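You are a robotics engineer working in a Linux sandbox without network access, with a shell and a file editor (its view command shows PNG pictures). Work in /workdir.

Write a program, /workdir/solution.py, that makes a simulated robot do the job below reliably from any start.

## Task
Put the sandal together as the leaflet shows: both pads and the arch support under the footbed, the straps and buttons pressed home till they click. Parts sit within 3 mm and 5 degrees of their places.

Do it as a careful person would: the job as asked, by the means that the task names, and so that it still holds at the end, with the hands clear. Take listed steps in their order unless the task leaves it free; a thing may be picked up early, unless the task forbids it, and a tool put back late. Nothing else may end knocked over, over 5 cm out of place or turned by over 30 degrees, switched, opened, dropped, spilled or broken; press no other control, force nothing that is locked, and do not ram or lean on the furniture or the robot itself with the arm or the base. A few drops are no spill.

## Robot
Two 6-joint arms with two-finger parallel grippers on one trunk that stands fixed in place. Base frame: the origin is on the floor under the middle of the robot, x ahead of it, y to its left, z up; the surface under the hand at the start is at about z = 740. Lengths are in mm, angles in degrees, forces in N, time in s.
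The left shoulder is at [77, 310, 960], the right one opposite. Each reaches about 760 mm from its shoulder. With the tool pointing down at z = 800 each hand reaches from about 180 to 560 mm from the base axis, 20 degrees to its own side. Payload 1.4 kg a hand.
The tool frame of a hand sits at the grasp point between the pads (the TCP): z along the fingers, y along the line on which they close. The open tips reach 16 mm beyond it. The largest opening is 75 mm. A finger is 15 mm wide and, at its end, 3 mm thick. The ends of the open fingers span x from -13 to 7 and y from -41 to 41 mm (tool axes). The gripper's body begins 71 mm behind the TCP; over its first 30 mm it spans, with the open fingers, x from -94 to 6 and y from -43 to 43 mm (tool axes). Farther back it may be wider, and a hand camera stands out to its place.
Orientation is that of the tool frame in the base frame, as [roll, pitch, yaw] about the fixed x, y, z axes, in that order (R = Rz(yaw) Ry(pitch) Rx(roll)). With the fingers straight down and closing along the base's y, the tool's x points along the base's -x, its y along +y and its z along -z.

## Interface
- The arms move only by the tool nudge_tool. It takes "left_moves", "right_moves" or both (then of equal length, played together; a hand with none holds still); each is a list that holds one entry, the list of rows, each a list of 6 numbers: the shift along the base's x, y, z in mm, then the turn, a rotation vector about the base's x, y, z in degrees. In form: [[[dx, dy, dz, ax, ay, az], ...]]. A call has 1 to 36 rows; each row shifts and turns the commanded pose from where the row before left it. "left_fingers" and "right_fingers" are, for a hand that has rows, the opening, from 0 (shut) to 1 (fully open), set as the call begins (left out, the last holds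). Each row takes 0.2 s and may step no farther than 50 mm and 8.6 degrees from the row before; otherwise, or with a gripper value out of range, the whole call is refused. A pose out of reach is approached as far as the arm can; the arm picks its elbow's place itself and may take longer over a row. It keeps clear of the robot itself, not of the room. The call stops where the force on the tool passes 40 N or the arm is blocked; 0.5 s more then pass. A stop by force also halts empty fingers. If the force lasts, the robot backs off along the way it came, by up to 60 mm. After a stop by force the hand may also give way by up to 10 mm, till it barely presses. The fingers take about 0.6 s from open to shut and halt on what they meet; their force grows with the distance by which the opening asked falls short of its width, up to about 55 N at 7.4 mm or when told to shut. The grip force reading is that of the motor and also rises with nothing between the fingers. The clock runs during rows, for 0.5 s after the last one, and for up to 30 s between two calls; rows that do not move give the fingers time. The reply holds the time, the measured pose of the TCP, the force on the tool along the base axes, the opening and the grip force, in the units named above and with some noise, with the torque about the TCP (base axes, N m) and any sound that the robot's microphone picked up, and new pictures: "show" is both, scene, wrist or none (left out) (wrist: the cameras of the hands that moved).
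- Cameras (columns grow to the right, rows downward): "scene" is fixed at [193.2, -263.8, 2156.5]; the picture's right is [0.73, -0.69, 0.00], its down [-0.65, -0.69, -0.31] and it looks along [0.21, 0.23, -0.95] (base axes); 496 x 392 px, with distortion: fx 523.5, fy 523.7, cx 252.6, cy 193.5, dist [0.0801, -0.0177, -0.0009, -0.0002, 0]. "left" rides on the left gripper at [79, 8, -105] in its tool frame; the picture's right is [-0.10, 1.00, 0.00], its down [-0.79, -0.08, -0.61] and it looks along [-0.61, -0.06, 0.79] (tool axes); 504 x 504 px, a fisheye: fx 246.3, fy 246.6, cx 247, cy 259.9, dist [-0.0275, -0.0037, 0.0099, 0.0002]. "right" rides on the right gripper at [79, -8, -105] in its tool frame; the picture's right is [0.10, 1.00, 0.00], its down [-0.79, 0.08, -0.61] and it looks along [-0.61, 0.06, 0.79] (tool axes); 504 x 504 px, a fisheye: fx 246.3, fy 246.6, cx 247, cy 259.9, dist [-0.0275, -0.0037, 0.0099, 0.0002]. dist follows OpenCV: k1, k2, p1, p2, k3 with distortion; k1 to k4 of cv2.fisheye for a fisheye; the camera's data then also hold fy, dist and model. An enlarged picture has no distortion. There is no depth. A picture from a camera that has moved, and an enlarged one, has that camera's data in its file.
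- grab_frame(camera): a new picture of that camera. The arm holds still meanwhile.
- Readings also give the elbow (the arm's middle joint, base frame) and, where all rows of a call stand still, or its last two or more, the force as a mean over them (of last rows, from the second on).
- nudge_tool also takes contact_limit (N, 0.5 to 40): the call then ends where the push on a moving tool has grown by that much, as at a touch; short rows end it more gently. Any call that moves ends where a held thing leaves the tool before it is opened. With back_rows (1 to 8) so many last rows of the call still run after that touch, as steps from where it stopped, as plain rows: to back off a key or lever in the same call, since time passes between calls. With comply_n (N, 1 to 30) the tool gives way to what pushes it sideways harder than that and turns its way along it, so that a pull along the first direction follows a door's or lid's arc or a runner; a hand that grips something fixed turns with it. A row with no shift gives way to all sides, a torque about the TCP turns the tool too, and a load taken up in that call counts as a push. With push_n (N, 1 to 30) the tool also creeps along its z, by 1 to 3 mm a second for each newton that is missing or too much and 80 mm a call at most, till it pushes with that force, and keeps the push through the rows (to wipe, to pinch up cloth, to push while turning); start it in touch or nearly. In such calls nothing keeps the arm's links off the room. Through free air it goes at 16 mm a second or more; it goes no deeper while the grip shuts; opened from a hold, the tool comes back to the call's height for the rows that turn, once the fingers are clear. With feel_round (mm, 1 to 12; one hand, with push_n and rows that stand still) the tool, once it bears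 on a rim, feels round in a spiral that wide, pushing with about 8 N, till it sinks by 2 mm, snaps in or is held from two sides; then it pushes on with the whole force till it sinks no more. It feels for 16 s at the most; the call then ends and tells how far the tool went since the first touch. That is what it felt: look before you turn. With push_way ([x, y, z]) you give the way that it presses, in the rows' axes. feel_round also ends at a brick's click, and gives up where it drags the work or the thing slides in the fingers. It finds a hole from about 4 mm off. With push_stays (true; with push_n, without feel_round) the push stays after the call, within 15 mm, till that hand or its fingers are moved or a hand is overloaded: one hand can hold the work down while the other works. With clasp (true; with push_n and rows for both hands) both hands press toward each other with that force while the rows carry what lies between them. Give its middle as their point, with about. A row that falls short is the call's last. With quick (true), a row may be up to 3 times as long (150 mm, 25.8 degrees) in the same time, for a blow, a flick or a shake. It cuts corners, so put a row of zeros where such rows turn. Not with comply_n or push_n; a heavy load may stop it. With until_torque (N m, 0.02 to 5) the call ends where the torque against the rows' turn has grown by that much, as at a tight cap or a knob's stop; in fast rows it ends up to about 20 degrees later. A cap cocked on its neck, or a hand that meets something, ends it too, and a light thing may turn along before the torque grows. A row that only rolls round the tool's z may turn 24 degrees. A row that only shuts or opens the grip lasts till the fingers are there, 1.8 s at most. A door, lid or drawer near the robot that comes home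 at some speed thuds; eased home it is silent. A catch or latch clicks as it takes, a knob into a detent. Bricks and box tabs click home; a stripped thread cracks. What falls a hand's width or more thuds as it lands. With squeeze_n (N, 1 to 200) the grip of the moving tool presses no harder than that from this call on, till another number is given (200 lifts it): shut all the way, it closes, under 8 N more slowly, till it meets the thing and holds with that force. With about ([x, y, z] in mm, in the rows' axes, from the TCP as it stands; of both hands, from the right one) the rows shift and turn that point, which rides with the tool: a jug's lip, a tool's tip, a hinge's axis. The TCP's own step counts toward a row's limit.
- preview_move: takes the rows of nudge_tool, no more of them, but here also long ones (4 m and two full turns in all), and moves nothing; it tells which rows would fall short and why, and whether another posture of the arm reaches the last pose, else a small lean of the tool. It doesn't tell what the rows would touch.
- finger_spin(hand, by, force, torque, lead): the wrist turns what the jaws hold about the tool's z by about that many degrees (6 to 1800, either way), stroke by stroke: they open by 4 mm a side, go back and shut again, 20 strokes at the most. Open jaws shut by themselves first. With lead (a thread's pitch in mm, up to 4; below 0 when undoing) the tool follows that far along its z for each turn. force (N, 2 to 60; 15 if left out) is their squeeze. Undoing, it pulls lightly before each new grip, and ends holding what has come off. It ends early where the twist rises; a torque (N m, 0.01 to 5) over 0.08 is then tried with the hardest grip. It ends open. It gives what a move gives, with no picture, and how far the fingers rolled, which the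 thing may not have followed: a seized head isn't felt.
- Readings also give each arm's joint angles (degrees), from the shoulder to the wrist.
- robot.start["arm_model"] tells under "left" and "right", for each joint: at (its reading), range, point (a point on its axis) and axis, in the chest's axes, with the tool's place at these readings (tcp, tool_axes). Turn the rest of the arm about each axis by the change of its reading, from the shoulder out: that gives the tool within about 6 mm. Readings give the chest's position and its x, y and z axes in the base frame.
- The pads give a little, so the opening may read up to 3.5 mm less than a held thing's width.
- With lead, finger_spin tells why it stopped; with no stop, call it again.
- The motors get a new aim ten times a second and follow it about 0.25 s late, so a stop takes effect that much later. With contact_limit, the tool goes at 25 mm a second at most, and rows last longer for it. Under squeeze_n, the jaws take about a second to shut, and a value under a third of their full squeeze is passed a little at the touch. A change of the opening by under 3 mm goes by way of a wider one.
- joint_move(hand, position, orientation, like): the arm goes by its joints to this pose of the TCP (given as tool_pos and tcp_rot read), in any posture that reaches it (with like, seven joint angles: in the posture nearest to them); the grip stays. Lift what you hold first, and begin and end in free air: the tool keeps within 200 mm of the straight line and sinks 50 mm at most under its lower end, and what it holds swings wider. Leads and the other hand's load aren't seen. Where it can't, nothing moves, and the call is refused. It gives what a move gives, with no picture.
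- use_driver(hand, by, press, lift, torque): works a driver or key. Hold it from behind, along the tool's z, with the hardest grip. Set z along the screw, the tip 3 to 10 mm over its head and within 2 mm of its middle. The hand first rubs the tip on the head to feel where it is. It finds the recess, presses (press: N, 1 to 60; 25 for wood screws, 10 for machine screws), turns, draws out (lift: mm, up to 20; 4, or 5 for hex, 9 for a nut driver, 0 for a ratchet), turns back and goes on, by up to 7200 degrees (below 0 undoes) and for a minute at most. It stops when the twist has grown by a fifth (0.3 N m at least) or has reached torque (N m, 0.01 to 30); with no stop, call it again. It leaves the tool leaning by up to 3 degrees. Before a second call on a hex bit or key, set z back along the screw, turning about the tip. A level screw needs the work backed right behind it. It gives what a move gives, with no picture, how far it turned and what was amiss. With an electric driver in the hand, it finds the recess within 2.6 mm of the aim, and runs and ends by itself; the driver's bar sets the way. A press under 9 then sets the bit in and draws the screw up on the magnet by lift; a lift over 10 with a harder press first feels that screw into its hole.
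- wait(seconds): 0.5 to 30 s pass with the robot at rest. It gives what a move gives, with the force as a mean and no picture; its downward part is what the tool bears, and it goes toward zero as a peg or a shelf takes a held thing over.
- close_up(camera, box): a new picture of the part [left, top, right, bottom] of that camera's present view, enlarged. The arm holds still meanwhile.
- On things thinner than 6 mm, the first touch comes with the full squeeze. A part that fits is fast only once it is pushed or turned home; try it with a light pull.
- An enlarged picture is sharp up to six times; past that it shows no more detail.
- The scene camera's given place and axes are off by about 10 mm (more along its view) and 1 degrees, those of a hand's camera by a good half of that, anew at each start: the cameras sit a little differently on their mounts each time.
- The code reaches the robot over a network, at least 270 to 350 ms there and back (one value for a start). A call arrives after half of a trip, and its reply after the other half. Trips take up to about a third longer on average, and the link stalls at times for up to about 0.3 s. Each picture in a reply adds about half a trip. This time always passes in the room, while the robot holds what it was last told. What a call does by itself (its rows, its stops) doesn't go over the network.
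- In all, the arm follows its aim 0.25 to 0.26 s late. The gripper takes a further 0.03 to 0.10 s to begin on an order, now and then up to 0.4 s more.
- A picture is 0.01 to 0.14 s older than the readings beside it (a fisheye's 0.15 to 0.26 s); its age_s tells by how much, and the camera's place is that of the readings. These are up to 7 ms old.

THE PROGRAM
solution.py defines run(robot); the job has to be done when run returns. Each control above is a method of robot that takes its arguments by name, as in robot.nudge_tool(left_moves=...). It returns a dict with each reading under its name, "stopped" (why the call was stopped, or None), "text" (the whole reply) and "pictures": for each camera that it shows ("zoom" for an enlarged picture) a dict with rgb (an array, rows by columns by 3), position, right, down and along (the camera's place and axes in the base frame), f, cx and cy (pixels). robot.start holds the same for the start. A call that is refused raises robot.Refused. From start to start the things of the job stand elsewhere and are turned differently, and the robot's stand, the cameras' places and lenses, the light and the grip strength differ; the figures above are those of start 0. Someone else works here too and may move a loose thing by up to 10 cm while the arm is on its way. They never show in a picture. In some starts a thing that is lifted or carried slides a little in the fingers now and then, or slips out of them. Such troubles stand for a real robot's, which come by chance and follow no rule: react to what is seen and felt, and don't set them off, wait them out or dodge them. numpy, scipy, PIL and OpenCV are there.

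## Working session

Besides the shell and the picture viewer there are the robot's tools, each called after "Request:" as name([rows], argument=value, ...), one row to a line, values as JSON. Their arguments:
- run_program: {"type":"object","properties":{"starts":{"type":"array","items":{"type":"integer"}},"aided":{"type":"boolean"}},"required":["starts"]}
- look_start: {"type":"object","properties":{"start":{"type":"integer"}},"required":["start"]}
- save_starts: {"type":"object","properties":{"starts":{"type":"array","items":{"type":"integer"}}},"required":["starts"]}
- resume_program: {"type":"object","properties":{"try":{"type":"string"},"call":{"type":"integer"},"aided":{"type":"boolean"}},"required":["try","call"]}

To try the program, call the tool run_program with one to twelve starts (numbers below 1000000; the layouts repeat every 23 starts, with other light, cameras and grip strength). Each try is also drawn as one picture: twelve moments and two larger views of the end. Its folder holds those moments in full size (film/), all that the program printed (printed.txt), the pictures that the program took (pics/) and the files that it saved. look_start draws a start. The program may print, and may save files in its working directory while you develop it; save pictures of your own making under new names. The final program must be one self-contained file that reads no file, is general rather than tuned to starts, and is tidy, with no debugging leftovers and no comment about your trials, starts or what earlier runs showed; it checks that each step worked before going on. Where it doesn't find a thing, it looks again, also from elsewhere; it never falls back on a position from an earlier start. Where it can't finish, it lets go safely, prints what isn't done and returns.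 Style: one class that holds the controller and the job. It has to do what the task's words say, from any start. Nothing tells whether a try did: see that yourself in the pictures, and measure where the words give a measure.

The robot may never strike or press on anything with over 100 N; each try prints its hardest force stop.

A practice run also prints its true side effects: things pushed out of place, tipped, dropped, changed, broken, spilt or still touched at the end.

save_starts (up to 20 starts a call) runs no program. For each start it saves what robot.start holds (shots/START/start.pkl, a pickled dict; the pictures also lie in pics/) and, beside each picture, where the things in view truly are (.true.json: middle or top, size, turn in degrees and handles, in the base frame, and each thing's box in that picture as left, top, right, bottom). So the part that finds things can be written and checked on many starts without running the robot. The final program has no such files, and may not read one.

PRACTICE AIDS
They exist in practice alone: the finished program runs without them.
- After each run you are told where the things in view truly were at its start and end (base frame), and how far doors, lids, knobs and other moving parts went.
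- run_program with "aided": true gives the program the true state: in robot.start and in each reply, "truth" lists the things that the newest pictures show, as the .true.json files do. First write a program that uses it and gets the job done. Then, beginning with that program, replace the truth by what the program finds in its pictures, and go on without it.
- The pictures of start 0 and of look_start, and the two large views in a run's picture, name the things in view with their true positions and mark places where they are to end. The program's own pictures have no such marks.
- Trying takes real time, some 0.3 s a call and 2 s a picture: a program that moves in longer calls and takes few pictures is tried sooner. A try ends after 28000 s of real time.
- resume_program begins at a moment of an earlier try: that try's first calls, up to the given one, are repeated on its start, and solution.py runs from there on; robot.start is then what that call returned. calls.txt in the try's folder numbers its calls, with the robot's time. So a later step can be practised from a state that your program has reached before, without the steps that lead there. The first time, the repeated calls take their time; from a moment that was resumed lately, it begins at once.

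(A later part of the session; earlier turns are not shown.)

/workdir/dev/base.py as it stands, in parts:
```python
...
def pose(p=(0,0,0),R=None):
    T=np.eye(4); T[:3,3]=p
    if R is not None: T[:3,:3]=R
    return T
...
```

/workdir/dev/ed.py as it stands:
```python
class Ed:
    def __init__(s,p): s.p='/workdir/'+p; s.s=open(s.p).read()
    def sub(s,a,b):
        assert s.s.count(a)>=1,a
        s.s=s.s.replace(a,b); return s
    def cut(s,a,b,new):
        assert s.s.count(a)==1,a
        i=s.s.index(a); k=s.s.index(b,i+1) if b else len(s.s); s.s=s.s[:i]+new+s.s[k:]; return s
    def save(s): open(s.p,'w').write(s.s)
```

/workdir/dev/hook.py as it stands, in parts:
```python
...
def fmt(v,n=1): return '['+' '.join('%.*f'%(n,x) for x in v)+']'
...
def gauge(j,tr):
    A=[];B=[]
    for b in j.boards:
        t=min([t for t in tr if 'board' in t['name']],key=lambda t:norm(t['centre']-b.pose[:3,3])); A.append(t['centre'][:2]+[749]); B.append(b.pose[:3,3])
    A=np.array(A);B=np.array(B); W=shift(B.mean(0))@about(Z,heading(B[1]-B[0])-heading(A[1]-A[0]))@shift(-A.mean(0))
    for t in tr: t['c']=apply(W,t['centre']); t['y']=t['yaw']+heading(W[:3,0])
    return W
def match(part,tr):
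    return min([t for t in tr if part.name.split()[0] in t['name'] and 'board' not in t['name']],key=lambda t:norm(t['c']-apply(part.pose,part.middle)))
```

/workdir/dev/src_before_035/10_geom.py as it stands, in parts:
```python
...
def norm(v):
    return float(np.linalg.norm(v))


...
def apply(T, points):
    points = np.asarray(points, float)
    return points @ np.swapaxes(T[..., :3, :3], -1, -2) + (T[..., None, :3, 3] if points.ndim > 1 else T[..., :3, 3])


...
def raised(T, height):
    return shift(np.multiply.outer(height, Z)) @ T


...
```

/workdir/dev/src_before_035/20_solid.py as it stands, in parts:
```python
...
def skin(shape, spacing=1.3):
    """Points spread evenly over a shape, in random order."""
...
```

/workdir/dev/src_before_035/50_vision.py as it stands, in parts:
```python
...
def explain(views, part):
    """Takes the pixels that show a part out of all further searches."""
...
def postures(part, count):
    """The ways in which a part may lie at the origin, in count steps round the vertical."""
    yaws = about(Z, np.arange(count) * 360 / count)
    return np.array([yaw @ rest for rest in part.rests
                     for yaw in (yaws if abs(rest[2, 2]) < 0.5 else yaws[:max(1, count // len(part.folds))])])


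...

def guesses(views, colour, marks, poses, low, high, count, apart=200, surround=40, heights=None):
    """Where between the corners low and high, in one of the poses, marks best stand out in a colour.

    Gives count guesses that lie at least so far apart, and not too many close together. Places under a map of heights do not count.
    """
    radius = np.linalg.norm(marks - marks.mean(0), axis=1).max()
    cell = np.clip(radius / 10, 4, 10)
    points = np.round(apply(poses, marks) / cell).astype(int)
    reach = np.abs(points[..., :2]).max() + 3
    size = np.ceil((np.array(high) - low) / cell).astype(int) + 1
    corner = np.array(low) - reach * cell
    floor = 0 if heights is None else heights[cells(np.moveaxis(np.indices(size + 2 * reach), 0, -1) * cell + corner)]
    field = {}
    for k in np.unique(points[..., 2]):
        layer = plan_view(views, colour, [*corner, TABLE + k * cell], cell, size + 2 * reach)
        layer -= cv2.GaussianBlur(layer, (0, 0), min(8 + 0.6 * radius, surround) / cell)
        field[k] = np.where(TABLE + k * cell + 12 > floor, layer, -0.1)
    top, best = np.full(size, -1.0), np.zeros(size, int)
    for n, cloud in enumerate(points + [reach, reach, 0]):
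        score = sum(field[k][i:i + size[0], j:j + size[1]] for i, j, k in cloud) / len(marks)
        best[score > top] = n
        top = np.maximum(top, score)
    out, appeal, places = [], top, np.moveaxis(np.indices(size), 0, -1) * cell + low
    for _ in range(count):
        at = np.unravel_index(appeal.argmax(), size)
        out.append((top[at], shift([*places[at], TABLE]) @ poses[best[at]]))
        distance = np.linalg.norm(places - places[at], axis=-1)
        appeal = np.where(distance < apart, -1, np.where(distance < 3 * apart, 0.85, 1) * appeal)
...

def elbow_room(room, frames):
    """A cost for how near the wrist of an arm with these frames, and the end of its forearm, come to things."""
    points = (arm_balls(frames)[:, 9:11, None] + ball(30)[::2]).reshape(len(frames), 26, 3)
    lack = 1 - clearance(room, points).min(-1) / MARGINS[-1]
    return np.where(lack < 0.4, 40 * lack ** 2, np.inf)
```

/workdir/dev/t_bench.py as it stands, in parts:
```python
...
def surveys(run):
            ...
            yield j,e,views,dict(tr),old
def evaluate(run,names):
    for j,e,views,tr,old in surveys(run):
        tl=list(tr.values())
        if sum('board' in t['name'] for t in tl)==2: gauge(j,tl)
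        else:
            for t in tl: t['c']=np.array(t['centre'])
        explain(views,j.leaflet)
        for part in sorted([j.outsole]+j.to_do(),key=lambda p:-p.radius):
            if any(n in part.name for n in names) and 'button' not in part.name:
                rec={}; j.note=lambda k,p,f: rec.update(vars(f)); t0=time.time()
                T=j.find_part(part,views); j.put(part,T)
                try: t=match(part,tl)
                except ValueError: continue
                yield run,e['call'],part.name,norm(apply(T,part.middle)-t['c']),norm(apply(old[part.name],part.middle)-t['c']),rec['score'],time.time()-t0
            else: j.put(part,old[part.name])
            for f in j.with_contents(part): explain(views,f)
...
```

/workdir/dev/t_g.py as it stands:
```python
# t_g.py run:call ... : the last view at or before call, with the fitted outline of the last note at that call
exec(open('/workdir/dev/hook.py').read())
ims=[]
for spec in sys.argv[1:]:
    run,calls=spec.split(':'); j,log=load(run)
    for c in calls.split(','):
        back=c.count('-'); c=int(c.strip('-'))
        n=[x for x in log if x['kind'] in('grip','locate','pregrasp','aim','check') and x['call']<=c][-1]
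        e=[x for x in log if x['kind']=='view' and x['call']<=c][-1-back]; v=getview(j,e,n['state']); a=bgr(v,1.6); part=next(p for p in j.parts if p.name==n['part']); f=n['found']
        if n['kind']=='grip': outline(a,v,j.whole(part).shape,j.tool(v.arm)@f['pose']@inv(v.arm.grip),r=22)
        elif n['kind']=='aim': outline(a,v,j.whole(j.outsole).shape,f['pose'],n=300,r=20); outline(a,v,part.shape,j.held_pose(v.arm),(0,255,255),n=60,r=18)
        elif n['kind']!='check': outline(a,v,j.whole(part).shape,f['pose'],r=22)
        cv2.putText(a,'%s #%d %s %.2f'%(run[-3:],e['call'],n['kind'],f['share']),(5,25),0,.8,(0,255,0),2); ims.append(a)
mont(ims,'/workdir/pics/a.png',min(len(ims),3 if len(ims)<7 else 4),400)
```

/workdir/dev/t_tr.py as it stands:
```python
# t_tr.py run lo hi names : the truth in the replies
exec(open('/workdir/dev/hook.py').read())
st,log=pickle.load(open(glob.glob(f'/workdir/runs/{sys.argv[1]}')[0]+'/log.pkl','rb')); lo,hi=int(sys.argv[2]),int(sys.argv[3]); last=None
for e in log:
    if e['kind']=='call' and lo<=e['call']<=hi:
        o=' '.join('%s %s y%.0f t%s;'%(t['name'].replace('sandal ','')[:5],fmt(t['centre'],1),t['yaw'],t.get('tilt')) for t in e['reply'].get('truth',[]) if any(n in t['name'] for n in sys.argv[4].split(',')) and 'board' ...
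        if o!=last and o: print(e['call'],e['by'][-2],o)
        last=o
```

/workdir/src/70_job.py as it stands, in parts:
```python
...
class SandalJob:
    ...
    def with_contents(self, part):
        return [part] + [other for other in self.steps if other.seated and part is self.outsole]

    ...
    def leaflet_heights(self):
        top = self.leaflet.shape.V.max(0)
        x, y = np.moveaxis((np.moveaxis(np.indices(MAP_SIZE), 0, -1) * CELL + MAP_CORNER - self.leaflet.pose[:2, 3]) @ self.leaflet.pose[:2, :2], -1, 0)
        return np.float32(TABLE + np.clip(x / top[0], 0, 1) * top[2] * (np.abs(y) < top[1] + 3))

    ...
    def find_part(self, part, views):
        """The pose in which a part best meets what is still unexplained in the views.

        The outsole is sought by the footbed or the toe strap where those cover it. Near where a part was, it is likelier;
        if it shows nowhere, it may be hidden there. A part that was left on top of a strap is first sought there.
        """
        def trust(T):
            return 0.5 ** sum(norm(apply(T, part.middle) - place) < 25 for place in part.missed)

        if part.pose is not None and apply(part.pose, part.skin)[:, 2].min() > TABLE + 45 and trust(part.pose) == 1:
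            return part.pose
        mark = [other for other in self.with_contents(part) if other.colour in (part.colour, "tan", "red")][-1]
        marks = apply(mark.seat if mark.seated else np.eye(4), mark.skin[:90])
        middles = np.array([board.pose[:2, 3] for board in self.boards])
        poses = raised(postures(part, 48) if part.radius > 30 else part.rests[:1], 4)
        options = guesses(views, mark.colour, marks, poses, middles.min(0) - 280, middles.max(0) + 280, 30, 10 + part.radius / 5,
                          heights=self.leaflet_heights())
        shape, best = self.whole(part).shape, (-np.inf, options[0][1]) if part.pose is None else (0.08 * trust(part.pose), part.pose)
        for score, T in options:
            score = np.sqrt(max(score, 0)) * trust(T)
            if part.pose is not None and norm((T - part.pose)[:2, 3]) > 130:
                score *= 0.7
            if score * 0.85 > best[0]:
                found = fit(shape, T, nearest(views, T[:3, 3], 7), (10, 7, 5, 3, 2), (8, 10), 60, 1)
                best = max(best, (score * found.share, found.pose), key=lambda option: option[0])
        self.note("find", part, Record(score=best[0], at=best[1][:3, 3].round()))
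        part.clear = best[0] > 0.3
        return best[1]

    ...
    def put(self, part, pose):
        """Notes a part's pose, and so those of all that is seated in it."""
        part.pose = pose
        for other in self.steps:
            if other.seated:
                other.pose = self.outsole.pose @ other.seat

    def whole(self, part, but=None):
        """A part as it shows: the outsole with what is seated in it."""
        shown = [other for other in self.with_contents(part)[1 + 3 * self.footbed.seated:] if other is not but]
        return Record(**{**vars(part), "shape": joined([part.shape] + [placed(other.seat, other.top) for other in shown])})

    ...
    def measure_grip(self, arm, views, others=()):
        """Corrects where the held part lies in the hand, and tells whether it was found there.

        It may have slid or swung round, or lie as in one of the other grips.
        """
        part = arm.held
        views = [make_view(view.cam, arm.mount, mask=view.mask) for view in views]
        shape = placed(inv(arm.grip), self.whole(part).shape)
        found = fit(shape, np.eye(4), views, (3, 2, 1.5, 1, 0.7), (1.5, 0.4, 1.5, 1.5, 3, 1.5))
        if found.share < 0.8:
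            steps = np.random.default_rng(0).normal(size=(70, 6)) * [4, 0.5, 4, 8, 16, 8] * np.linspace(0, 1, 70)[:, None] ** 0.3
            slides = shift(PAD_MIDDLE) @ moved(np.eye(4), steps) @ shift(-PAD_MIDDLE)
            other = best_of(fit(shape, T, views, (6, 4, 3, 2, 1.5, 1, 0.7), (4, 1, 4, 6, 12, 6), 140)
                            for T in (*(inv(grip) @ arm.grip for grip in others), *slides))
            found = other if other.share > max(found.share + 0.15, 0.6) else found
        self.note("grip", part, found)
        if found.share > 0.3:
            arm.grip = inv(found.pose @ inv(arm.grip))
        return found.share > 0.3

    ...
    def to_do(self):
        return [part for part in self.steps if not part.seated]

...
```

```bash
cd /workdir; python dev/t_g.py 035_start330:79,83,86,97,131,253,313,320,330; python dev/t_tr.py 035_start330 77 140 heel | head -30
```

```text
77 set_fingers heel  [290.0 -91.0 747.0] y-92 t0;
78 drive heel  [289.0 -90.0 781.0] y-92 t0;
79 look_at heel  [288.0 -90.0 781.0] y-92 t0;
80 drive heel  [474.0 55.0 783.0] y-30 t2;
81 drive heel  [474.0 55.0 776.0] y-30 t2;
82 aim heel  [474.0 54.0 776.0] y-30 t1;
83 aim heel  [474.0 54.0 775.0] y-30 t1;
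84 drive heel  [472.0 52.0 766.0] y-30 t2;
85 aim heel  [472.0 52.0 764.0] y-30 t2;
87 drive heel  [474.0 50.0 765.0] y-24 t23;
88 drive heel  [473.0 50.0 764.0] y-24 t23;
89 drive heel  [471.0 49.0 766.0] y-24 t23;
90 drive heel  [472.0 49.0 766.0] y-24 t23;
91 press heel  [472.0 49.0 759.0] y-24 t25;
93 aim heel  [472.0 48.0 759.0] y-24 t25;
94 drive heel  [471.0 50.0 769.0] y-24 t24;
95 drive heel  [473.0 50.0 760.0] y-24 t21;
96 aim heel  [474.0 50.0 760.0] y-24 t21;
98 drive heel  [474.0 53.0 762.0] y-23 t26;
99 drive heel  [473.0 53.0 763.0] y-23 t26;
100 drive heel  [472.0 53.0 762.0] y-23 t26;
101 drive heel  [474.0 53.0 762.0] y-23 t26;
102 drive heel  [473.0 53.0 760.0] y-23 t26;
103 press heel  [473.0 52.0 759.0] y-23 t28;
106 drive heel  [473.0 53.0 766.0] y-23 t27;
107 drive heel  [474.0 53.0 759.0] y-24 t25;
110 drive heel  [476.0 51.0 760.0] y-24 t23;
111 drive heel  [473.0 53.0 759.0] y-24 t23;
112 drive heel  [473.0 53.0 760.0] y-24 t23;
113 drive heel  [474.0 54.0 760.0] y-24 t23;
```

View /workdir/pics/a.png

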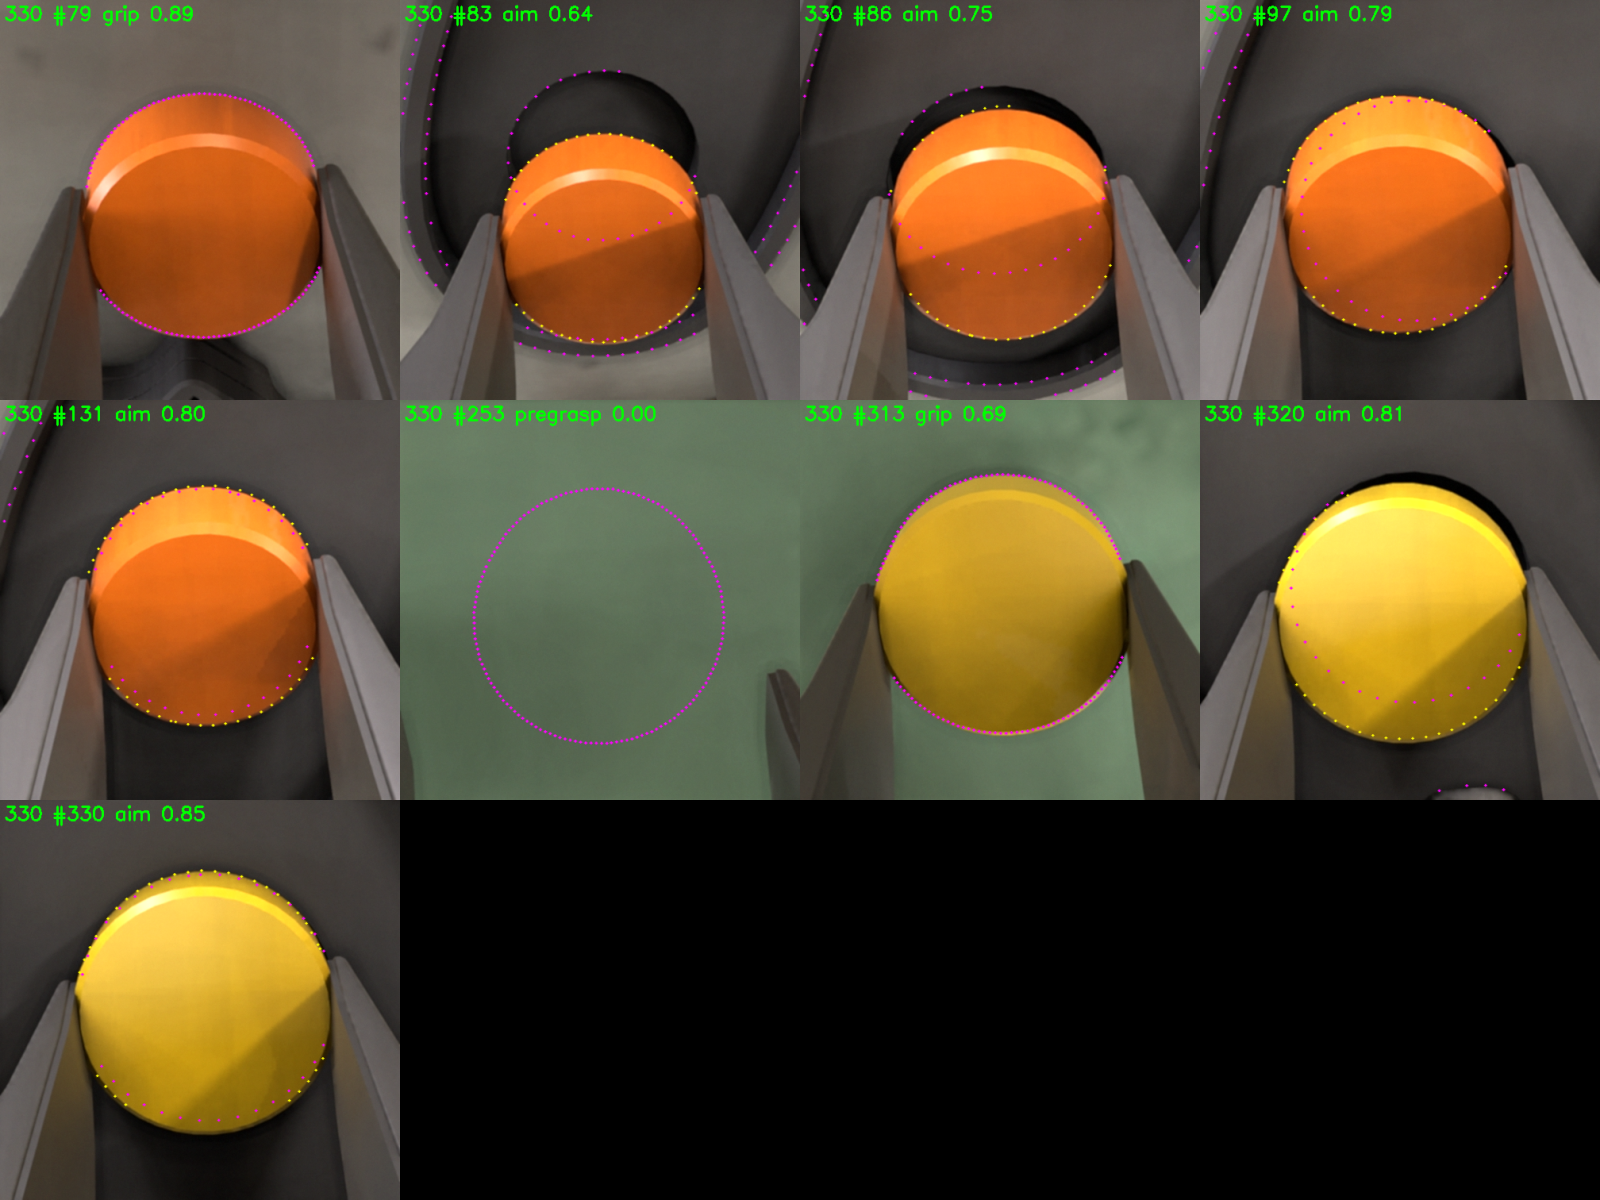

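```bash
cd /workdir; cat dev/t_grip.py; python - <<'EOF'
import glob,re,numpy as np
for f in sorted(glob.glob('runs/02[4-9]*/notes.txt')+glob.glob('runs/03*/notes.txt')):
    prev=''
    for l in open(f):
        m=re.match(r'#(\d+) (\S+) +grip \[(.*)\] share=(\S+)',l)
        if m:
            v=np.array(m[3].split(),float)
            if np.linalg.norm(v[:3])>3 or np.linalg.norm(v[3:])>7: print(f[5:17],l.strip()[:70],'| after',prev.split()[2] if prev else '')
        if l.startswith('#'): prev=l
EOF
```

```text
# t_grip.py globs : redo every logged in-hand fit whose share was below 0.8, show those that change
exec(open('/workdir/dev/hook.py').read())
n=0
for g in sys.argv[1:]:
  for d in sorted(glob.glob(f'/workdir/runs/{g}/log.pkl')):
    run=d.split('/')[-2]; j,log=load(run)
    for i,e in enumerate(log):
        if e['kind']=='grip' and (e['found']['share']<0.8 or norm(gap(e['found']['pose'],np.eye(4)))>5):
            vs=[x for x in log[:i] if x['kind']=='view']; vs=vs[-2:] if 'aim' in vs[-1]['by'] and e['part']!='footbed' else vs[-1:]
            views=[getview(j,x,e['state']) for x in vs]; j.readings=e['state']['readings']; arm=views[0].arm; rec={}
            j.note=lambda k,p,f: rec.update(vars(f)); j.measure_grip(arm,views); n+=1
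            if norm(gap(rec['pose'],e['found']['pose']))>1.5: print(run,e['call'],e['part'][:14],'was %.2f'%e['found']['share'],fmt(gap(e['found']['pose'],np.eye(4))),'now %.2f'%rec['share'],fmt(gap(rec['pose'],np.eye(4))),flush=True)
print(n)
024_start216 #309 toe  grip [-0.7 0.7 0.5 6.6 -0.2 -3.8] share=0.83 | after closed
024_start216 #340 midd grip [-0.7 0.1 3.3 0.4 -2.0 0.4] share=0.97 | after place
024_start216 #362 inst grip [-1.6 1.8 0.3 19.7 0.3 -8.1] share=0.81 | after closed
024_start219 #319 foot grip [-4.0 -0.3 2.3 0.1 0.1 -0.4] share=0.99 | after closed
024_start219 #478 bmid grip [6.3 -0.6 -4.5 -1.5 -25.4 2.3] share=0.93 | after place
024_start227 #84 arch grip [-0.3 1.6 2.2 7.9 -2.0 -0.7] share=0.84 | after closed
028_start231 #310 inst grip [0.8 -2.8 0.5 -7.9 -8.1 -8.5] share=0.86 | after closed
028_start231 #386 inst grip [4.6 0.2 -2.9 -2.9 -1.3 -0.9] share=0.16 | after place
028_start231 #390 inst grip [4.7 0.1 -2.8 -2.8 -1.2 -1.0] share=0.17 | after place
028_start232 #155 arch grip [6.8 1.0 -5.3 1.8 -4.0 0.4] share=0.96 | after closed
028_start234 #130 heel grip [-0.1 3.0 6.9 -8.9 -8.6 0.8] share=0.82 | after closed
028_start234 #150 heel grip [0.3 3.2 -0.0 -9.8 -2.1 -1.6] share=0.92 | after closed
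028_start234 #170 heel grip [3.2 3.1 0.5 -7.8 -2.9 1.7] share=0.84 | after closed
028_start234 #190 heel grip [0.2 2.4 0.8 -9.8 -2.8 1.0] share=0.93 | after closed
028_start234 #210 heel grip [-3.5 2.8 0.8 -10.2 4.0 3.7] share=0.82 | after closed
028_start234 #269 heel grip [-0.1 4.4 0.3 -2.4 -0.2 0.8] share=0.80 | after closed
028_start239 #278 toe  grip [-2.0 2.2 0.6 20.9 0.2 -5.6] share=0.90 | after closed
028_start239 #348 inst grip [-1.7 2.7 0.1 20.0 0.3 -8.6] share=0.83 | after closed
029_start255 #256 toe  grip [-0.2 -1.7 0.4 -14.4 -0.1 10.9] share=0.91 merit=66.00 | after closed
029_start263 #182 ball grip [3.2 -1.7 -1.5 -3.4 -5.5 1.2] share=0.93 merit=145.00 | after aim
029_start271 #447 bmid grip [0.5 4.0 -0.2 14.4 -1.9 2.1] share=0.96 merit=88.00 | after closed
029_start273 #65 heel grip [8.3 -0.5 1.2 -2.2 -24.3 -0.5] share=0.96 merit=122.00 | after aim
029_start273 #76 heel grip [-7.2 0.2 1.1 1.6 23.3 1.1] share=0.90 merit=129.00 | after entered
029_start273 #404 bmid grip [0.5 1.7 -0.6 5.0 -2.0 5.3] share=0.97 merit=87.55 | after place
029_start273 #476 bmid grip [-1.8 -0.6 0.8 -3.6 7.6 -4.2] share=0.97 merit=85.00 | after place
031_start308 #256 toe  grip [-1.5 2.6 0.2 18.4 0.4 -7.4] share=0.91 merit=67.28 | after closed
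031_start308 #286 midd grip [0.0 0.1 -3.3 -2.3 0.2 0.4] share=0.88 merit=97.10 | after closed
031_start308 #316 inst grip [0.6 2.0 0.9 17.0 0.3 -9.8] share=0.88 merit=68.68 | after closed
031_start310 #114 arch grip [-0.8 2.1 1.4 10.1 -0.6 -1.2] share=0.75 merit=53.03 | after closed
031_start310 #216 toe  grip [-0.3 1.8 -0.3 14.4 0.0 -11.1] share=0.88 merit=66.10 | after closed
031_start313 #243 midd grip [-1.1 -1.2 1.6 -18.5 0.2 16.1] share=0.81 merit=51.40 | after closed
033_start315 #53 toe  grip [-3.8 0.2 3.8 1.7 2.6 -0.5] share=0.92 merit=62.00 | after closed
033_start316 #110 arch grip [-8.2 -1.1 12.8 -2.9 6.1 -2.5] share=0.67 merit=48.14 | after closed
033_start316 #254 midd grip [-1.1 1.5 -0.4 14.8 -0.4 -8.5] share=0.81 merit=54.53 | after closed
033_start317 #105 outs grip [1.3 0.1 1.2 -0.2 -7.3 -0.7] share=0.93 merit=57.74 | after place
033_start317 #743 inst grip [0.9 -0.2 -0.3 -1.5 -6.6 -1.9] share=0.85 merit=111.74 | after place
033_start317 #813 inst grip [-3.3 -0.1 3.8 5.6 -0.5 4.0] share=0.94 merit=70.00 | after closed
033_start319 #301 bmid grip [-2.8 -0.3 2.0 -2.3 11.1 -2.6] share=0.96 merit=148.00 | after place
033_start321 #243 foot grip [-1.5 0.1 3.3 -0.1 0.9 1.3] share=0.94 merit=162.15 | after place
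033_start321 #396 bins grip [0.5 5.4 -0.7 15.9 0.6 -15.3] share=0.88 merit=73.00 | after closed
034_start324 #351 foot grip [-3.0 -0.0 2.4 4.4 0.0 -0.0] share=0.98 merit=173.00 | after closed
034_start324 #399 toe  grip [0.3 -0.6 -1.0 -12.0 -0.9 8.9] share=0.91 merit=65.00 | after closed
034_start326 #480 midd grip [-0.9 -0.1 -2.9 -0.4 1.8 -0.1] share=0.88 merit=187.24 | after closed
034_start327 #515 inst grip [-0.2 -0.8 0.6 -12.5 0.3 -1.5] share=0.93 merit=57.00 | after closed
035_start330 #86 heel grip [7.3 -0.8 1.9 -4.7 -23.7 3.8] share=0.84 merit=102.00 | after aim
035_start331 #326 toe  grip [-0.3 1.3 -0.5 15.4 -0.1 -6.5] share=0.90 merit=61.13 | after closed
035_start331 #387 inst grip [-0.5 2.0 0.8 16.2 -0.1 -8.8] share=0.78 merit=51.69 | after closed
035_start331 #588 bmid grip [2.4 0.2 -0.7 -0.5 -7.2 -0.0] share=0.89 merit=150.76 | after closed
```

```bash
cd /workdir; cat > dev/t_white.py <<'EOF'
exec(open('/workdir/dev/t_bench.py').read().split("def evaluate")[0])
import inspect
src=open('/workdir/src/50_vision.py').read()
g=src[src.index('def guesses'):src.index('def elbow_room')]
g=g.replace("def guesses(","def guesses2(").replace("heights=None)","heights=None,top=False)").replace("    points = np.round(apply(poses, marks) / cell).astype(int)\n","""    points = apply(poses, marks)
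    if top:
        out=[]
        for P in points:
            d=np.linalg.norm(P[:,None,:2]-P[None,:,:2],axis=-1); above=np.where(d<4,P[None,:,2]-P[:,None,2],0).max(1)
            out.append(P[np.argsort(above>3,kind='stable')[:90]])
        points=np.array(out)
    else: points=points[:,:90]
    marks=marks[:90]
    points = np.round(points / cell).astype(int)
""")
exec(g)
for spec in sys.argv[1:]:
  for d in sorted(glob.glob(f'/workdir/runs/{spec}/log.pkl')):
    run=d.split('/')[-2]; seen=[]
    for j,e,views,tr,old in surveys(run):
        part=j.steps[5]
        if part.seated: continue
        tl=list(tr.values()); gauge(j,tl); c=match(part if part.pose is not None else Record(name=part.name,pose=old[part.name],middle=part.middle),tl)['c']
        if sum(norm(c-s)<10 for s in seen)>=1+(run=='035_start329'): continue
        seen.append(c)
        explain(views,j.leaflet)
        for p in sorted([j.outsole]+j.to_do(),key=lambda p:-p.radius):
            if p is part: break
            j.put(p,old[p.name])
            for f in j.with_contents(p): explain(views,f)
        middles = np.array([board.pose[:2, 3] for board in j.boards]); poses = raised(postures(part, 48), 4); o=''
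        for sur,top in (40,0),(14,0),(40,1),(14,1):
            G=guesses2(views,'white',part.skin[:700],poses,middles.min(0)-280,middles.max(0)+280,30,10+part.radius/5,sur,j.leaflet_heights(),top)
            D=np.array([norm(apply(T,part.middle)-c) for s,T in G]); S=np.array([s for s,T in G]); ok=np.flatnonzero(D<14)
            o+=' | %2d %.2f/%.2f'%((ok[0],S[ok[0]],S[D>40].max()) if len(ok) else (99,0,S.max()))
        print(run,'%4d'%e['call'],'z%.0f'%c[2],o,flush=True)
EOF
(timeout 280 python dev/t_white.py '035_*' '033_*' > o1.txt 2>&1 &) ; timeout 280 python dev/t_white.py '031_*' '029_*' 024_start219 > o2.txt 2>&1; sleep 5; cat o1.txt o2.txt
```

```text
035_start328   40 z780  |  0 0.54/0.31 |  0 0.30/0.16 |  0 0.58/0.33 |  0 0.29/0.16
035_start329   40 z751  |  1 0.27/0.28 |  0 0.22/0.17 |  0 0.39/0.30 |  0 0.33/0.19
035_start329  213 z751  |  1 0.27/0.28 |  0 0.22/0.14 |  0 0.38/0.29 |  0 0.32/0.15
035_start329  421 z760  | 99 0.00/0.27 |  1 0.13/0.14 | 12 0.18/0.26 |  0 0.20/0.16
035_start329  468 z760  | 99 0.00/0.28 | 99 0.00/0.15 | 99 0.00/0.30 |  1 0.19/0.16
035_start330   40 z785  |  0 0.36/0.33 |  0 0.19/0.15 |  0 0.51/0.34 |  0 0.26/0.14
035_start331   40 z780  |  2 0.24/0.27 |  3 0.12/0.16 |  0 0.43/0.29 |  0 0.22/0.18
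033_start314   40 z785  |  0 0.36/0.28 |  0 0.18/0.15 |  0 0.51/0.30 |  0 0.26/0.18
033_start315   40 z785  |  0 0.39/0.28 |  0 0.23/0.16 |  0 0.52/0.23 |  0 0.29/0.14
033_start316   40 z780  |  0 0.43/0.24 |  0 0.23/0.12 |  0 0.62/0.33 |  0 0.34/0.16
033_start317   40 z780  |  0 0.46/0.23 |  0 0.26/0.11 |  0 0.63/0.26 |  0 0.35/0.12
033_start318   40 z780  |  0 0.50/0.30 |  0 0.27/0.15 |  0 0.63/0.35 |  0 0.34/0.18
033_start319   40 z776  |  0 0.42/0.28 |  0 0.22/0.16 |  0 0.55/0.28 |  0 0.28/0.15
033_start320   40 z780  |  7 0.26/0.28 |  4 0.14/0.15 |  0 0.46/0.28 |  0 0.25/0.14
033_start321   40 z785  |  0 0.43/0.29 |  0 0.22/0.16 |  0 0.54/0.35 |  0 0.28/0.19
031_start303   40 z760  |  4 0.24/0.27 |  0 0.17/0.17 |  0 0.41/0.31 |  0 0.32/0.20
031_start306   40 z751  |  0 0.29/0.28 |  0 0.23/0.17 |  0 0.42/0.30 |  0 0.35/0.19
031_start308   40 z780  |  0 0.31/0.26 |  0 0.16/0.16 |  0 0.47/0.29 |  0 0.23/0.18
031_start309   40 z776  | 99 0.00/0.36 | 99 0.00/0.19 | 99 0.00/0.55 | 99 0.00/0.29
031_start310   40 z776  |  0 0.43/0.35 |  0 0.24/0.13 |  0 0.56/0.33 |  0 0.31/0.13
031_start311   40 z785  |  0 0.35/0.25 |  0 0.19/0.13 |  0 0.49/0.27 |  0 0.26/0.17
031_start312   40 z785  |  0 0.43/0.25 |  0 0.24/0.13 |  0 0.57/0.29 |  0 0.30/0.18
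031_start313   40 z776  |  0 0.38/0.28 |  0 0.21/0.16 |  0 0.55/0.30 |  0 0.28/0.19
029_start253   40 z776  |  0 0.43/0.25 |  0 0.24/0.14 |  0 0.54/0.29 |  0 0.28/0.18
029_start253  111 z785  |  0 0.44/0.26 |  0 0.24/0.15 |  0 0.59/0.30 |  0 0.33/0.18
029_start254   40 z785  |  0 0.40/0.31 |  0 0.18/0.16 |  0 0.57/0.37 |  0 0.29/0.19
029_start255   40 z776  |  0 0.45/0.31 |  0 0.24/0.14 |  0 0.57/0.34 |  0 0.31/0.16
029_start257   40 z760  |  7 0.25/0.30 |  0 0.18/0.17 |  0 0.42/0.32 |  0 0.33/0.20
029_start259   40 z780  |  0 0.52/0.27 |  0 0.29/0.15 |  0 0.58/0.27 |  0 0.29/0.14
029_start263   40 z776  | 99 0.00/0.42 | 99 0.00/0.23 | 99 0.00/0.59 | 99 0.00/0.32
029_start271   40 z780  |  0 0.50/0.25 |  0 0.28/0.12 |  0 0.63/0.32 |  0 0.34/0.15
029_start273   40 z776  |  0 0.41/0.27 |  0 0.22/0.16 |  0 0.55/0.27 |  0 0.29/0.16
024_start219   40 z785  |  0 0.35/0.22 |  0 0.19/0.13 |  0 0.48/0.24 |  0 0.26/0.17
024_start219  559 z751  |  3 0.19/0.25 |  0 0.12/0.12 |  0 0.35/0.24 |  0 0.27/0.14
```

```bash
cd /workdir; python - <<'EOF'
import sys; sys.path.insert(0,'dev')
from ed import Ed
e=Ed('src/50_vision.py')
e.sub('''def guesses(views, colour, marks''','''def uppermost(points, count=90):
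    """So many of the points, those first that show from above."""
    _, near = cKDTree(points[:, :2]).query(points[:, :2], 14)
    return points[np.argsort(points[near, 2].max(1) > points[:, 2] + 3, kind="stable")[:count]]


def guesses(views, colour, marks''')
e.sub('''    points = np.round(apply(poses, marks) / cell).astype(int)
''','''    points = np.round([uppermost(cloud) / cell for cloud in apply(poses, marks)]).astype(int)
''')
e.sub("for i, j, k in cloud) / len(marks)","for i, j, k in cloud) / len(cloud)")
e.save()
e=Ed('src/70_job.py')
e.sub("mark.skin[:90])\n        middles","mark.skin[:700 if part.clicks else 90])\n        middles")
e.sub('''10 + part.radius / 5,
                          heights=self.leaflet_heights())
''','''10 + part.radius / 5,
                          20 if part.clicks else 40, self.leaflet_heights())
''')
e.sub('''        shape, best = self.whole(part).shape, (-np.inf, options[0][1]) if part.pose is None else (0.08 * trust(part.pose), part.pose)
''','''        shape, best = self.whole(part).shape, (-np.inf, options[0][1])
        if part.pose is not None:
            options, best = [(0.2, part.pose)] + options, (0.08 * trust(part.pose), part.pose)
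''')
e.sub('''            found = other if other.share > max(found.share + 0.15, 0.6) else found
''','''            doubt = 0.15 if len(others) else 0.15 + norm(gap(other.pose, found.pose)[3:]) / 100
            found = other if other.share > max(found.share + doubt, 0.6) else found
''')
e.save()
EOF
sed -i "s/if any(n in part.name for n in names) and 'button' not in part.name:/if any(n in part.name for n in names):/" dev/t_bench.py
cat > dev/t_b2.py <<'EOF'
# all logged surveys (first 3 + distinct) again, straps and buttons; print those that differ from what was found then
exec(open('/workdir/dev/t_bench.py').read().split("def evaluate")[0])
R=[]
for g in sys.argv[2:]:
  for d in sorted(glob.glob(f'/workdir/runs/{g}/log.pkl')):
    run=d.split('/')[-2]
    for n,(j,e,views,tr,old) in enumerate(surveys(run)):
        if n>=int(sys.argv[1]): break
        explain(views,j.leaflet); o=''
        for part in sorted([j.outsole]+j.to_do(),key=lambda p:-p.radius):
            if part.clicks:
                rec={'score':9}; j.note=lambda k,p,f: rec.update(vars(f)); T=j.find_part(part,views); j.put(part,T)
                dd=min(norm(apply(T,part.middle)-apply(old[p.name],p.middle)) for p in j.to_do() if p.colour==part.colour and p.clicks)
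                R.append((part.name,dd,rec['score']))
                if dd>6 or rec['score']<0.3: o+=' | %s d%.0f s%.2f %s'%(part.name[:17],dd,rec['score'],fmt(apply(T,part.middle),0))
            else: j.put(part,old[part.name])
            for f in j.with_contents(part): explain(views,f)
        if o: print(run,e['call'],o,flush=True)
for n in sorted({r[0] for r in R}):
    S=np.array([r[1:] for r in R if r[0]==n]); print(n,len(S),'score',np.percentile(S[:,1],[0,5,25,50]))
EOF
(timeout 500 python dev/t_b2.py 5 '035_start329' > o1.txt 2>&1; timeout 300 python dev/t_b2.py 1 '033_*' '035_start33*' '034_*' >> o1.txt 2>&1 ) & timeout 500 python dev/t_b2.py 1 '031_*' '029_*' '028_*' > o2.txt 2>&1; wait; cat o1.txt o2.txt
```

```text
035_start329 421  | middle strap d408 s0.34 [332 -535 763]
035_start329 468  | middle strap d334 s0.24 [332 -535 762]
button of the instep strap 5 score [0.36 0.36 0.38 0.39]
button of the middle strap 5 score [0.45 0.45 0.46 0.47]
instep strap 5 score [0.59 0.59 0.59 0.6 ]
middle strap 5 score [0.24 0.26 0.34 0.54]
toe strap 3 score [0.49 0.49 0.5  0.5 ]
033_start320 40  | toe strap d44 s0.21 [333 -488 763]
034_start323 40  | instep strap d8 s0.32 [433 -654 757]
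034_start327 40  | button of the ins d0 s0.16 [385 -555 750]
button of the instep strap 16 score [0.16 0.27 0.41 0.44]
button of the middle strap 16 score [0.44 0.45 0.49 0.5 ]
instep strap 16 score [0.32 0.41 0.52 0.56]
middle strap 16 score [0.31 0.32 0.46 0.5 ]
toe strap 16 score [0.21 0.45 0.56 0.59]
031_start310 40  | button of the ins d0 s0.29 [600 -629 751]
029_start254 40  | instep strap d11 s0.33 [430 -649 760]
028_start231 40  | instep strap d9 s0.35 [430 -650 761]
button of the instep strap 24 score [0.29 0.38 0.42 0.47]
button of the middle strap 24 score [0.41 0.43 0.51 0.54]
instep strap 24 score [0.33 0.36 0.5  0.55]
middle strap 24 score [0.37 0.39 0.46 0.49]
toe strap 24 score [0.49 0.52 0.54 0.57]
```

```bash
cd /workdir; grep -n "uppermost\|700\|20 if part" src/*.py; grep -H "toe  find" runs/033_start320/notes.txt | head -2; grep -H "inst find" runs/034_start323/notes.txt runs/029_start254/notes.txt runs/028_start231/notes.txt | grep "#40"; grep -H "bins find" runs/034_start327/notes.txt runs/031_start310/notes.txt | grep "#40"; sed -n '/def find_part(/,/return best/p' src/70_job.py
```

```text
src/50_vision.py:221:def uppermost(points, count=90):
src/50_vision.py:234:    points = np.round([uppermost(cloud) / cell for cloud in apply(poses, marks)]).astype(int)
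src/70_job.py:373:        for _, T in guesses(views, "green", board.skin[:90], poses, (50, -700), (750, 600), 2, surround=100):
src/70_job.py:443:        marks = apply(mark.seat if mark.seated else np.eye(4), mark.skin[:700 if part.clicks else 90])
src/70_job.py:447:                          20 if part.clicks else 40, self.leaflet_heights())
runs/033_start320/notes.txt:#40 toe  find  score=0.52 at=[ 333. -529.  744.]
runs/034_start323/notes.txt:#40 inst find  score=0.48 at=[ 470. -641.  754.]
runs/029_start254/notes.txt:#40 inst find  score=0.45 at=[ 468. -638.  756.]
runs/028_start231/notes.txt:#40 inst find  score=0.46 at=[ 467. -636.  757.]
runs/034_start327/notes.txt:#40 bins find  score=0.20 at=[ 385. -555.  744.]
runs/031_start310/notes.txt:#40 bins find  score=0.28 at=[ 600. -629.  745.]
    def find_part(self, part, views):
        """The pose in which a part best meets what is still unexplained in the views.

        The outsole is sought by the footbed or the toe strap where those cover it. Near where a part was, it is likelier;
        if it shows nowhere, it may be hidden there. A part that was left on top of a strap is first sought there.
        """
        def trust(T):
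            return 0.5 ** sum(norm(apply(T, part.middle) - place) < 25 for place in part.missed)

        if part.pose is not None and apply(part.pose, part.skin)[:, 2].min() > TABLE + 45 and trust(part.pose) == 1:
            return part.pose
        mark = [other for other in self.with_contents(part) if other.colour in (part.colour, "tan", "red")][-1]
        marks = apply(mark.seat if mark.seated else np.eye(4), mark.skin[:700 if part.clicks else 90])
        middles = np.array([board.pose[:2, 3] for board in self.boards])
        poses = raised(postures(part, 48) if part.radius > 30 else part.rests[:1], 4)
        options = guesses(views, mark.colour, marks, poses, middles.min(0) - 280, middles.max(0) + 280, 30, 10 + part.radius / 5,
                          20 if part.clicks else 40, self.leaflet_heights())
        shape, best = self.whole(part).shape, (-np.inf, options[0][1])
        if part.pose is not None:
            options, best = [(0.2, part.pose)] + options, (0.08 * trust(part.pose), part.pose)
        for score, T in options:
            score = np.sqrt(max(score, 0)) * trust(T)
            if part.pose is not None and norm((T - part.pose)[:2, 3]) > 130:
                score *= 0.7
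            if score * 0.85 > best[0]:
                found = fit(shape, T, nearest(views, T[:3, 3], 7), (10, 7, 5, 3, 2), (8, 10), 60, 1)
                best = max(best, (score * found.share, found.pose), key=lambda option: option[0])
        self.note("find", part, Record(score=best[0], at=best[1][:3, 3].round()))
        part.clear = best[0] > 0.3
        return best[1]
```

```bash
cd /workdir; python - <<'EOF'
import sys; sys.path.insert(0,'dev')
from ed import Ed
e=Ed('src/70_job.py')
e.sub('''        marks = apply(mark.seat if mark.seated else np.eye(4), mark.skin[:700 if part.clicks else 90])
''','''        count, surround = (700, 22) if mark.colour == "white" else (90, 40)  # white stands out only on top, and the floor may look white too
        marks = apply(mark.seat if mark.seated else np.eye(4), mark.skin[:count])
''')
e.sub("20 if part.clicks else 40, self.leaflet_heights())","surround, self.leaflet_heights())")
e.save()
EOF
sed -i 's/            if part.clicks:/            if part.colour=="white":/; s/if p.colour==part.colour and p.clicks)/if p is part)/' dev/t_b2.py
(timeout 500 python dev/t_b2.py 5 '035_start329' > o1.txt 2>&1; timeout 300 python dev/t_b2.py 2 '033_*' '035_start33*' '034_*' >> o1.txt 2>&1 ) & timeout 500 python dev/t_b2.py 2 '031_*' '029_*' '028_*' '024_*' > o2.txt 2>&1; wait; cat o1.txt o2.txt; grep -h "arch find" runs/03[1-5]*/notes.txt | awk '{split($4,a,"="); print a[2]}' | sort | awk '{v[NR]=$1} END{print "old arch", v[1], v[int(NR/20)+1], v[int(NR/4)], v[int(NR/2)]}'
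```

```text
035_start329 421  | middle strap d408 s0.34 [332 -535 763]
035_start329 468  | middle strap d334 s0.24 [332 -535 762]
arch support 1 score [0.7 0.7 0.7 0.7]
middle strap 5 score [0.24 0.26 0.34 0.54]
034_start323 40  | arch support d6 s0.53 [398 -101 751]
arch support 26 score [0.44 0.45 0.53 0.59]
middle strap 29 score [0.32 0.33 0.48 0.51]
arch support 49 score [0.46 0.49 0.55 0.59]
middle strap 54 score [0.31 0.38 0.47 0.5 ]
old arch 0.37 0.40 0.50 0.55
```

```bash
cd /workdir; grep -n "" runs/035_start331/notes.txt | sed -n '/FAULT button/,$p' | grep -v "align\|toe \|midd\|inst \|outs" | cut -c1-150 | head -70
```

```text
215:#513 bmid grip [0.4 -0.0 -0.4 -0.1 -0.7 0.0] share=0.93 merit=152.00
216:#513 bmid aim [0.2 -1.3 0.9 0.3 0.4 0.1] share=0.74 merit=113.99
219:#522 bmid check  off=8.73 share=0.61
222:#527 bmid check  off=7.00 share=0.34
224:#561 bins find  score=0.39 at=[ 532. -470.  745.]
234:#579 bmid locate d[8.9 -5.5 -1.0 -15.0 15.8 -164.4] tilt 15 share=0.81 merit=349.22
235:#579 bmid plan  hand=1 k=45 cost=2.18 ease=0.14 skew=0.00
236:#582 bmid pregrasp d[0.0 1.5 4.3 1.8 2.6 0.1] tilt 18 share=0.89 merit=108.59
237:#586 bmid closed w 18.8 off=[-0.1  0.1  0.8  0.1  0.2 -0.1] opening=29.97
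238:#588 bmid grip [2.4 0.2 -0.7 -0.5 -7.2 -0.0] share=0.89 merit=150.76
239:#588 bmid aim [3.0 -1.8 2.0 0.8 1.0 -0.2] share=0.73 merit=109.36
240:#588 bmid entered [4.2 -2.1 1.8 -24.1 29.4 -161.8] F[8 3 1]
241:#589 bmid pushed [7.1 -4.1 0.1 -21.8 28.6 -162.5] F[5 0 14]
242:#590 bmid pushed [7.3 -4.9 -1.5 -21.5 28.4 -162.4] F[3 0 20]
243:#591 bmid pushed [7.2 -5.4 -3.5 -21.5 28.1 -162.6] F[-3 -3 24]
246:#599 bmid check  off=10.13 share=0.38
249:#604 bmid check  off=5.00 share=0.23
251:#638 bins find  score=0.40 at=[ 533. -472.  742.]
261:#656 bmid locate d[8.9 -8.8 -0.3 6.8 14.1 -47.1] tilt 15 share=0.87 merit=423.00
262:#656 bmid plan  hand=1 k=45 cost=6.20 ease=4.85 skew=0.00
263:#659 bmid pregrasp d[2.8 1.5 4.1 0.0 2.3 0.5] tilt 17 share=0.89 merit=110.00
264:     #663  pop
265:     #683  thud, thud, thud
267:#698 bins find  score=0.39 at=[ 533. -472.  742.]
303:#764 bmid locate d[-12.6 1.1 -0.7 -44.0 66.0 146.8] tilt 72 share=0.09 merit=-456.00
305:#799 bmid find  score=0.26 at=[ 531. -470.  745.]
306:#799 bins find  score=0.09 at=[ 530. -468.  747.]
322:     #828  snap
333:#845 bmid locate d[-1.7 2.0 6.8 1.7 7.8 -0.6] tilt 0 share=0.91 merit=493.00
334:#845 bmid plan  hand=1 k=45 cost=3.68 ease=2.17 skew=0.00
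335:#848 bmid pregrasp d[3.8 0.8 0.5 -0.1 0.9 0.1] tilt 1 share=0.91 merit=116.00
336:#852 bmid closed w 18.7 off=[ 0.6  0.2  0.5  0.1 -0.1 -0.1] opening=29.97
337:#854 bmid grip [0.2 0.2 -1.2 -0.3 -1.5 -0.1] share=1.00 merit=148.00
338:#854 bmid place  place=0 goals=1 cost=0.00
339:#858 bmid grip [0.6 0.1 -0.7 0.8 -0.8 0.0] share=0.85 merit=125.98
340:#858 bmid aim [1.9 0.3 0.8 0.1 0.6 -0.0] share=0.76 merit=116.84
341:#861 bmid grip [0.1 0.0 -0.2 0.4 0.3 0.1] share=0.95 merit=163.00
342:#861 bmid aim [0.7 -0.3 0.8 -0.3 0.4 0.1] share=0.78 merit=117.18
343:#863 bmid ready [0.2 0.4 9.2 0.1 0.0 -0.2] F[-1 -0 2]
344:     #864  snap
345:#864 bmid touch [0.3 0.2 -1.6 0.5 -0.0 -0.3] F[1 0 12]
348:#872 bmid check  off=0.55 share=0.92
349:#876 bins locate d[0.0 0.0 0.0 132.1 2.6 -121.5] tilt 90 share=0.00 merit=-536.00
351:#911 bins find  score=0.11 at=[ 569. -526.  742.]
363:#929 bmid check  off=0.53 share=0.91
364:#933 bins locate d[-3.2 5.1 5.1 -64.2 42.5 60.1] tilt 74 share=0.36 merit=-160.04
366:#968 bins find  score=0.09 at=[ 491. -523.  744.]
378:#986 bmid check  off=0.67 share=0.92
379:#990 bins locate d[-0.6 0.2 1.8 -69.7 55.2 51.1] tilt 78 share=0.42 merit=-87.19
381:#1025 bins find  score=0.07 at=[ 483. -430.  741.]
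393:#1043 bmid check  off=0.56 share=0.92
394:#1047 bins locate d[1.1 1.0 8.6 -112.6 -3.1 133.9] tilt 89 share=0.49 merit=-7.08
395:#1047 bins plan  hand=1 k=107 cost=21.63 ease=2.37 skew=0.00
396:#1050 bins pregrasp d[-0.7 8.5 0.7 0.1 -0.2 0.3] tilt 89 share=0.07 merit=-121.46
398:#1085 bins find  score=0.10 at=[ 582. -422.  749.]
410:#1103 bmid check  off=0.31 share=0.93
411:#1107 bins locate d[1.0 4.9 -1.6 -62.0 94.6 64.7] tilt 91 share=0.38 merit=-147.14
413:#1142 bins find  score=0.08 at=[ 484. -340.  749.]
425:#1160 bmid check  off=0.42 share=0.92
426:#1164 bins locate d[-2.2 1.2 14.2 0.9 101.3 -1.2] tilt 89 share=0.40 merit=-123.51
428:#1199 bins find  score=0.09 at=[ 483. -431.  742.]
440:#1217 bmid check  off=0.48 share=0.93
441:#1221 bins locate d[1.8 5.4 22.8 125.9 -14.6 -111.3] tilt 90 share=0.49 merit=-16.25
442:#1221 bins plan  hand=1 k=10 cost=19.51 ease=0.51 skew=0.00
443:#1224 bins pregrasp d[-7.6 1.5 0.6 0.1 0.1 -4.6] tilt 90 share=0.25 merit=-68.73
445:#1259 bins find  score=0.10 at=[ 482. -422.  747.]
457:#1277 bmid check  off=0.46 share=0.93
458:#1281 bins locate d[1.4 -2.2 2.6 -106.5 1.3 143.8] tilt 90 share=0.38 merit=-127.87
```

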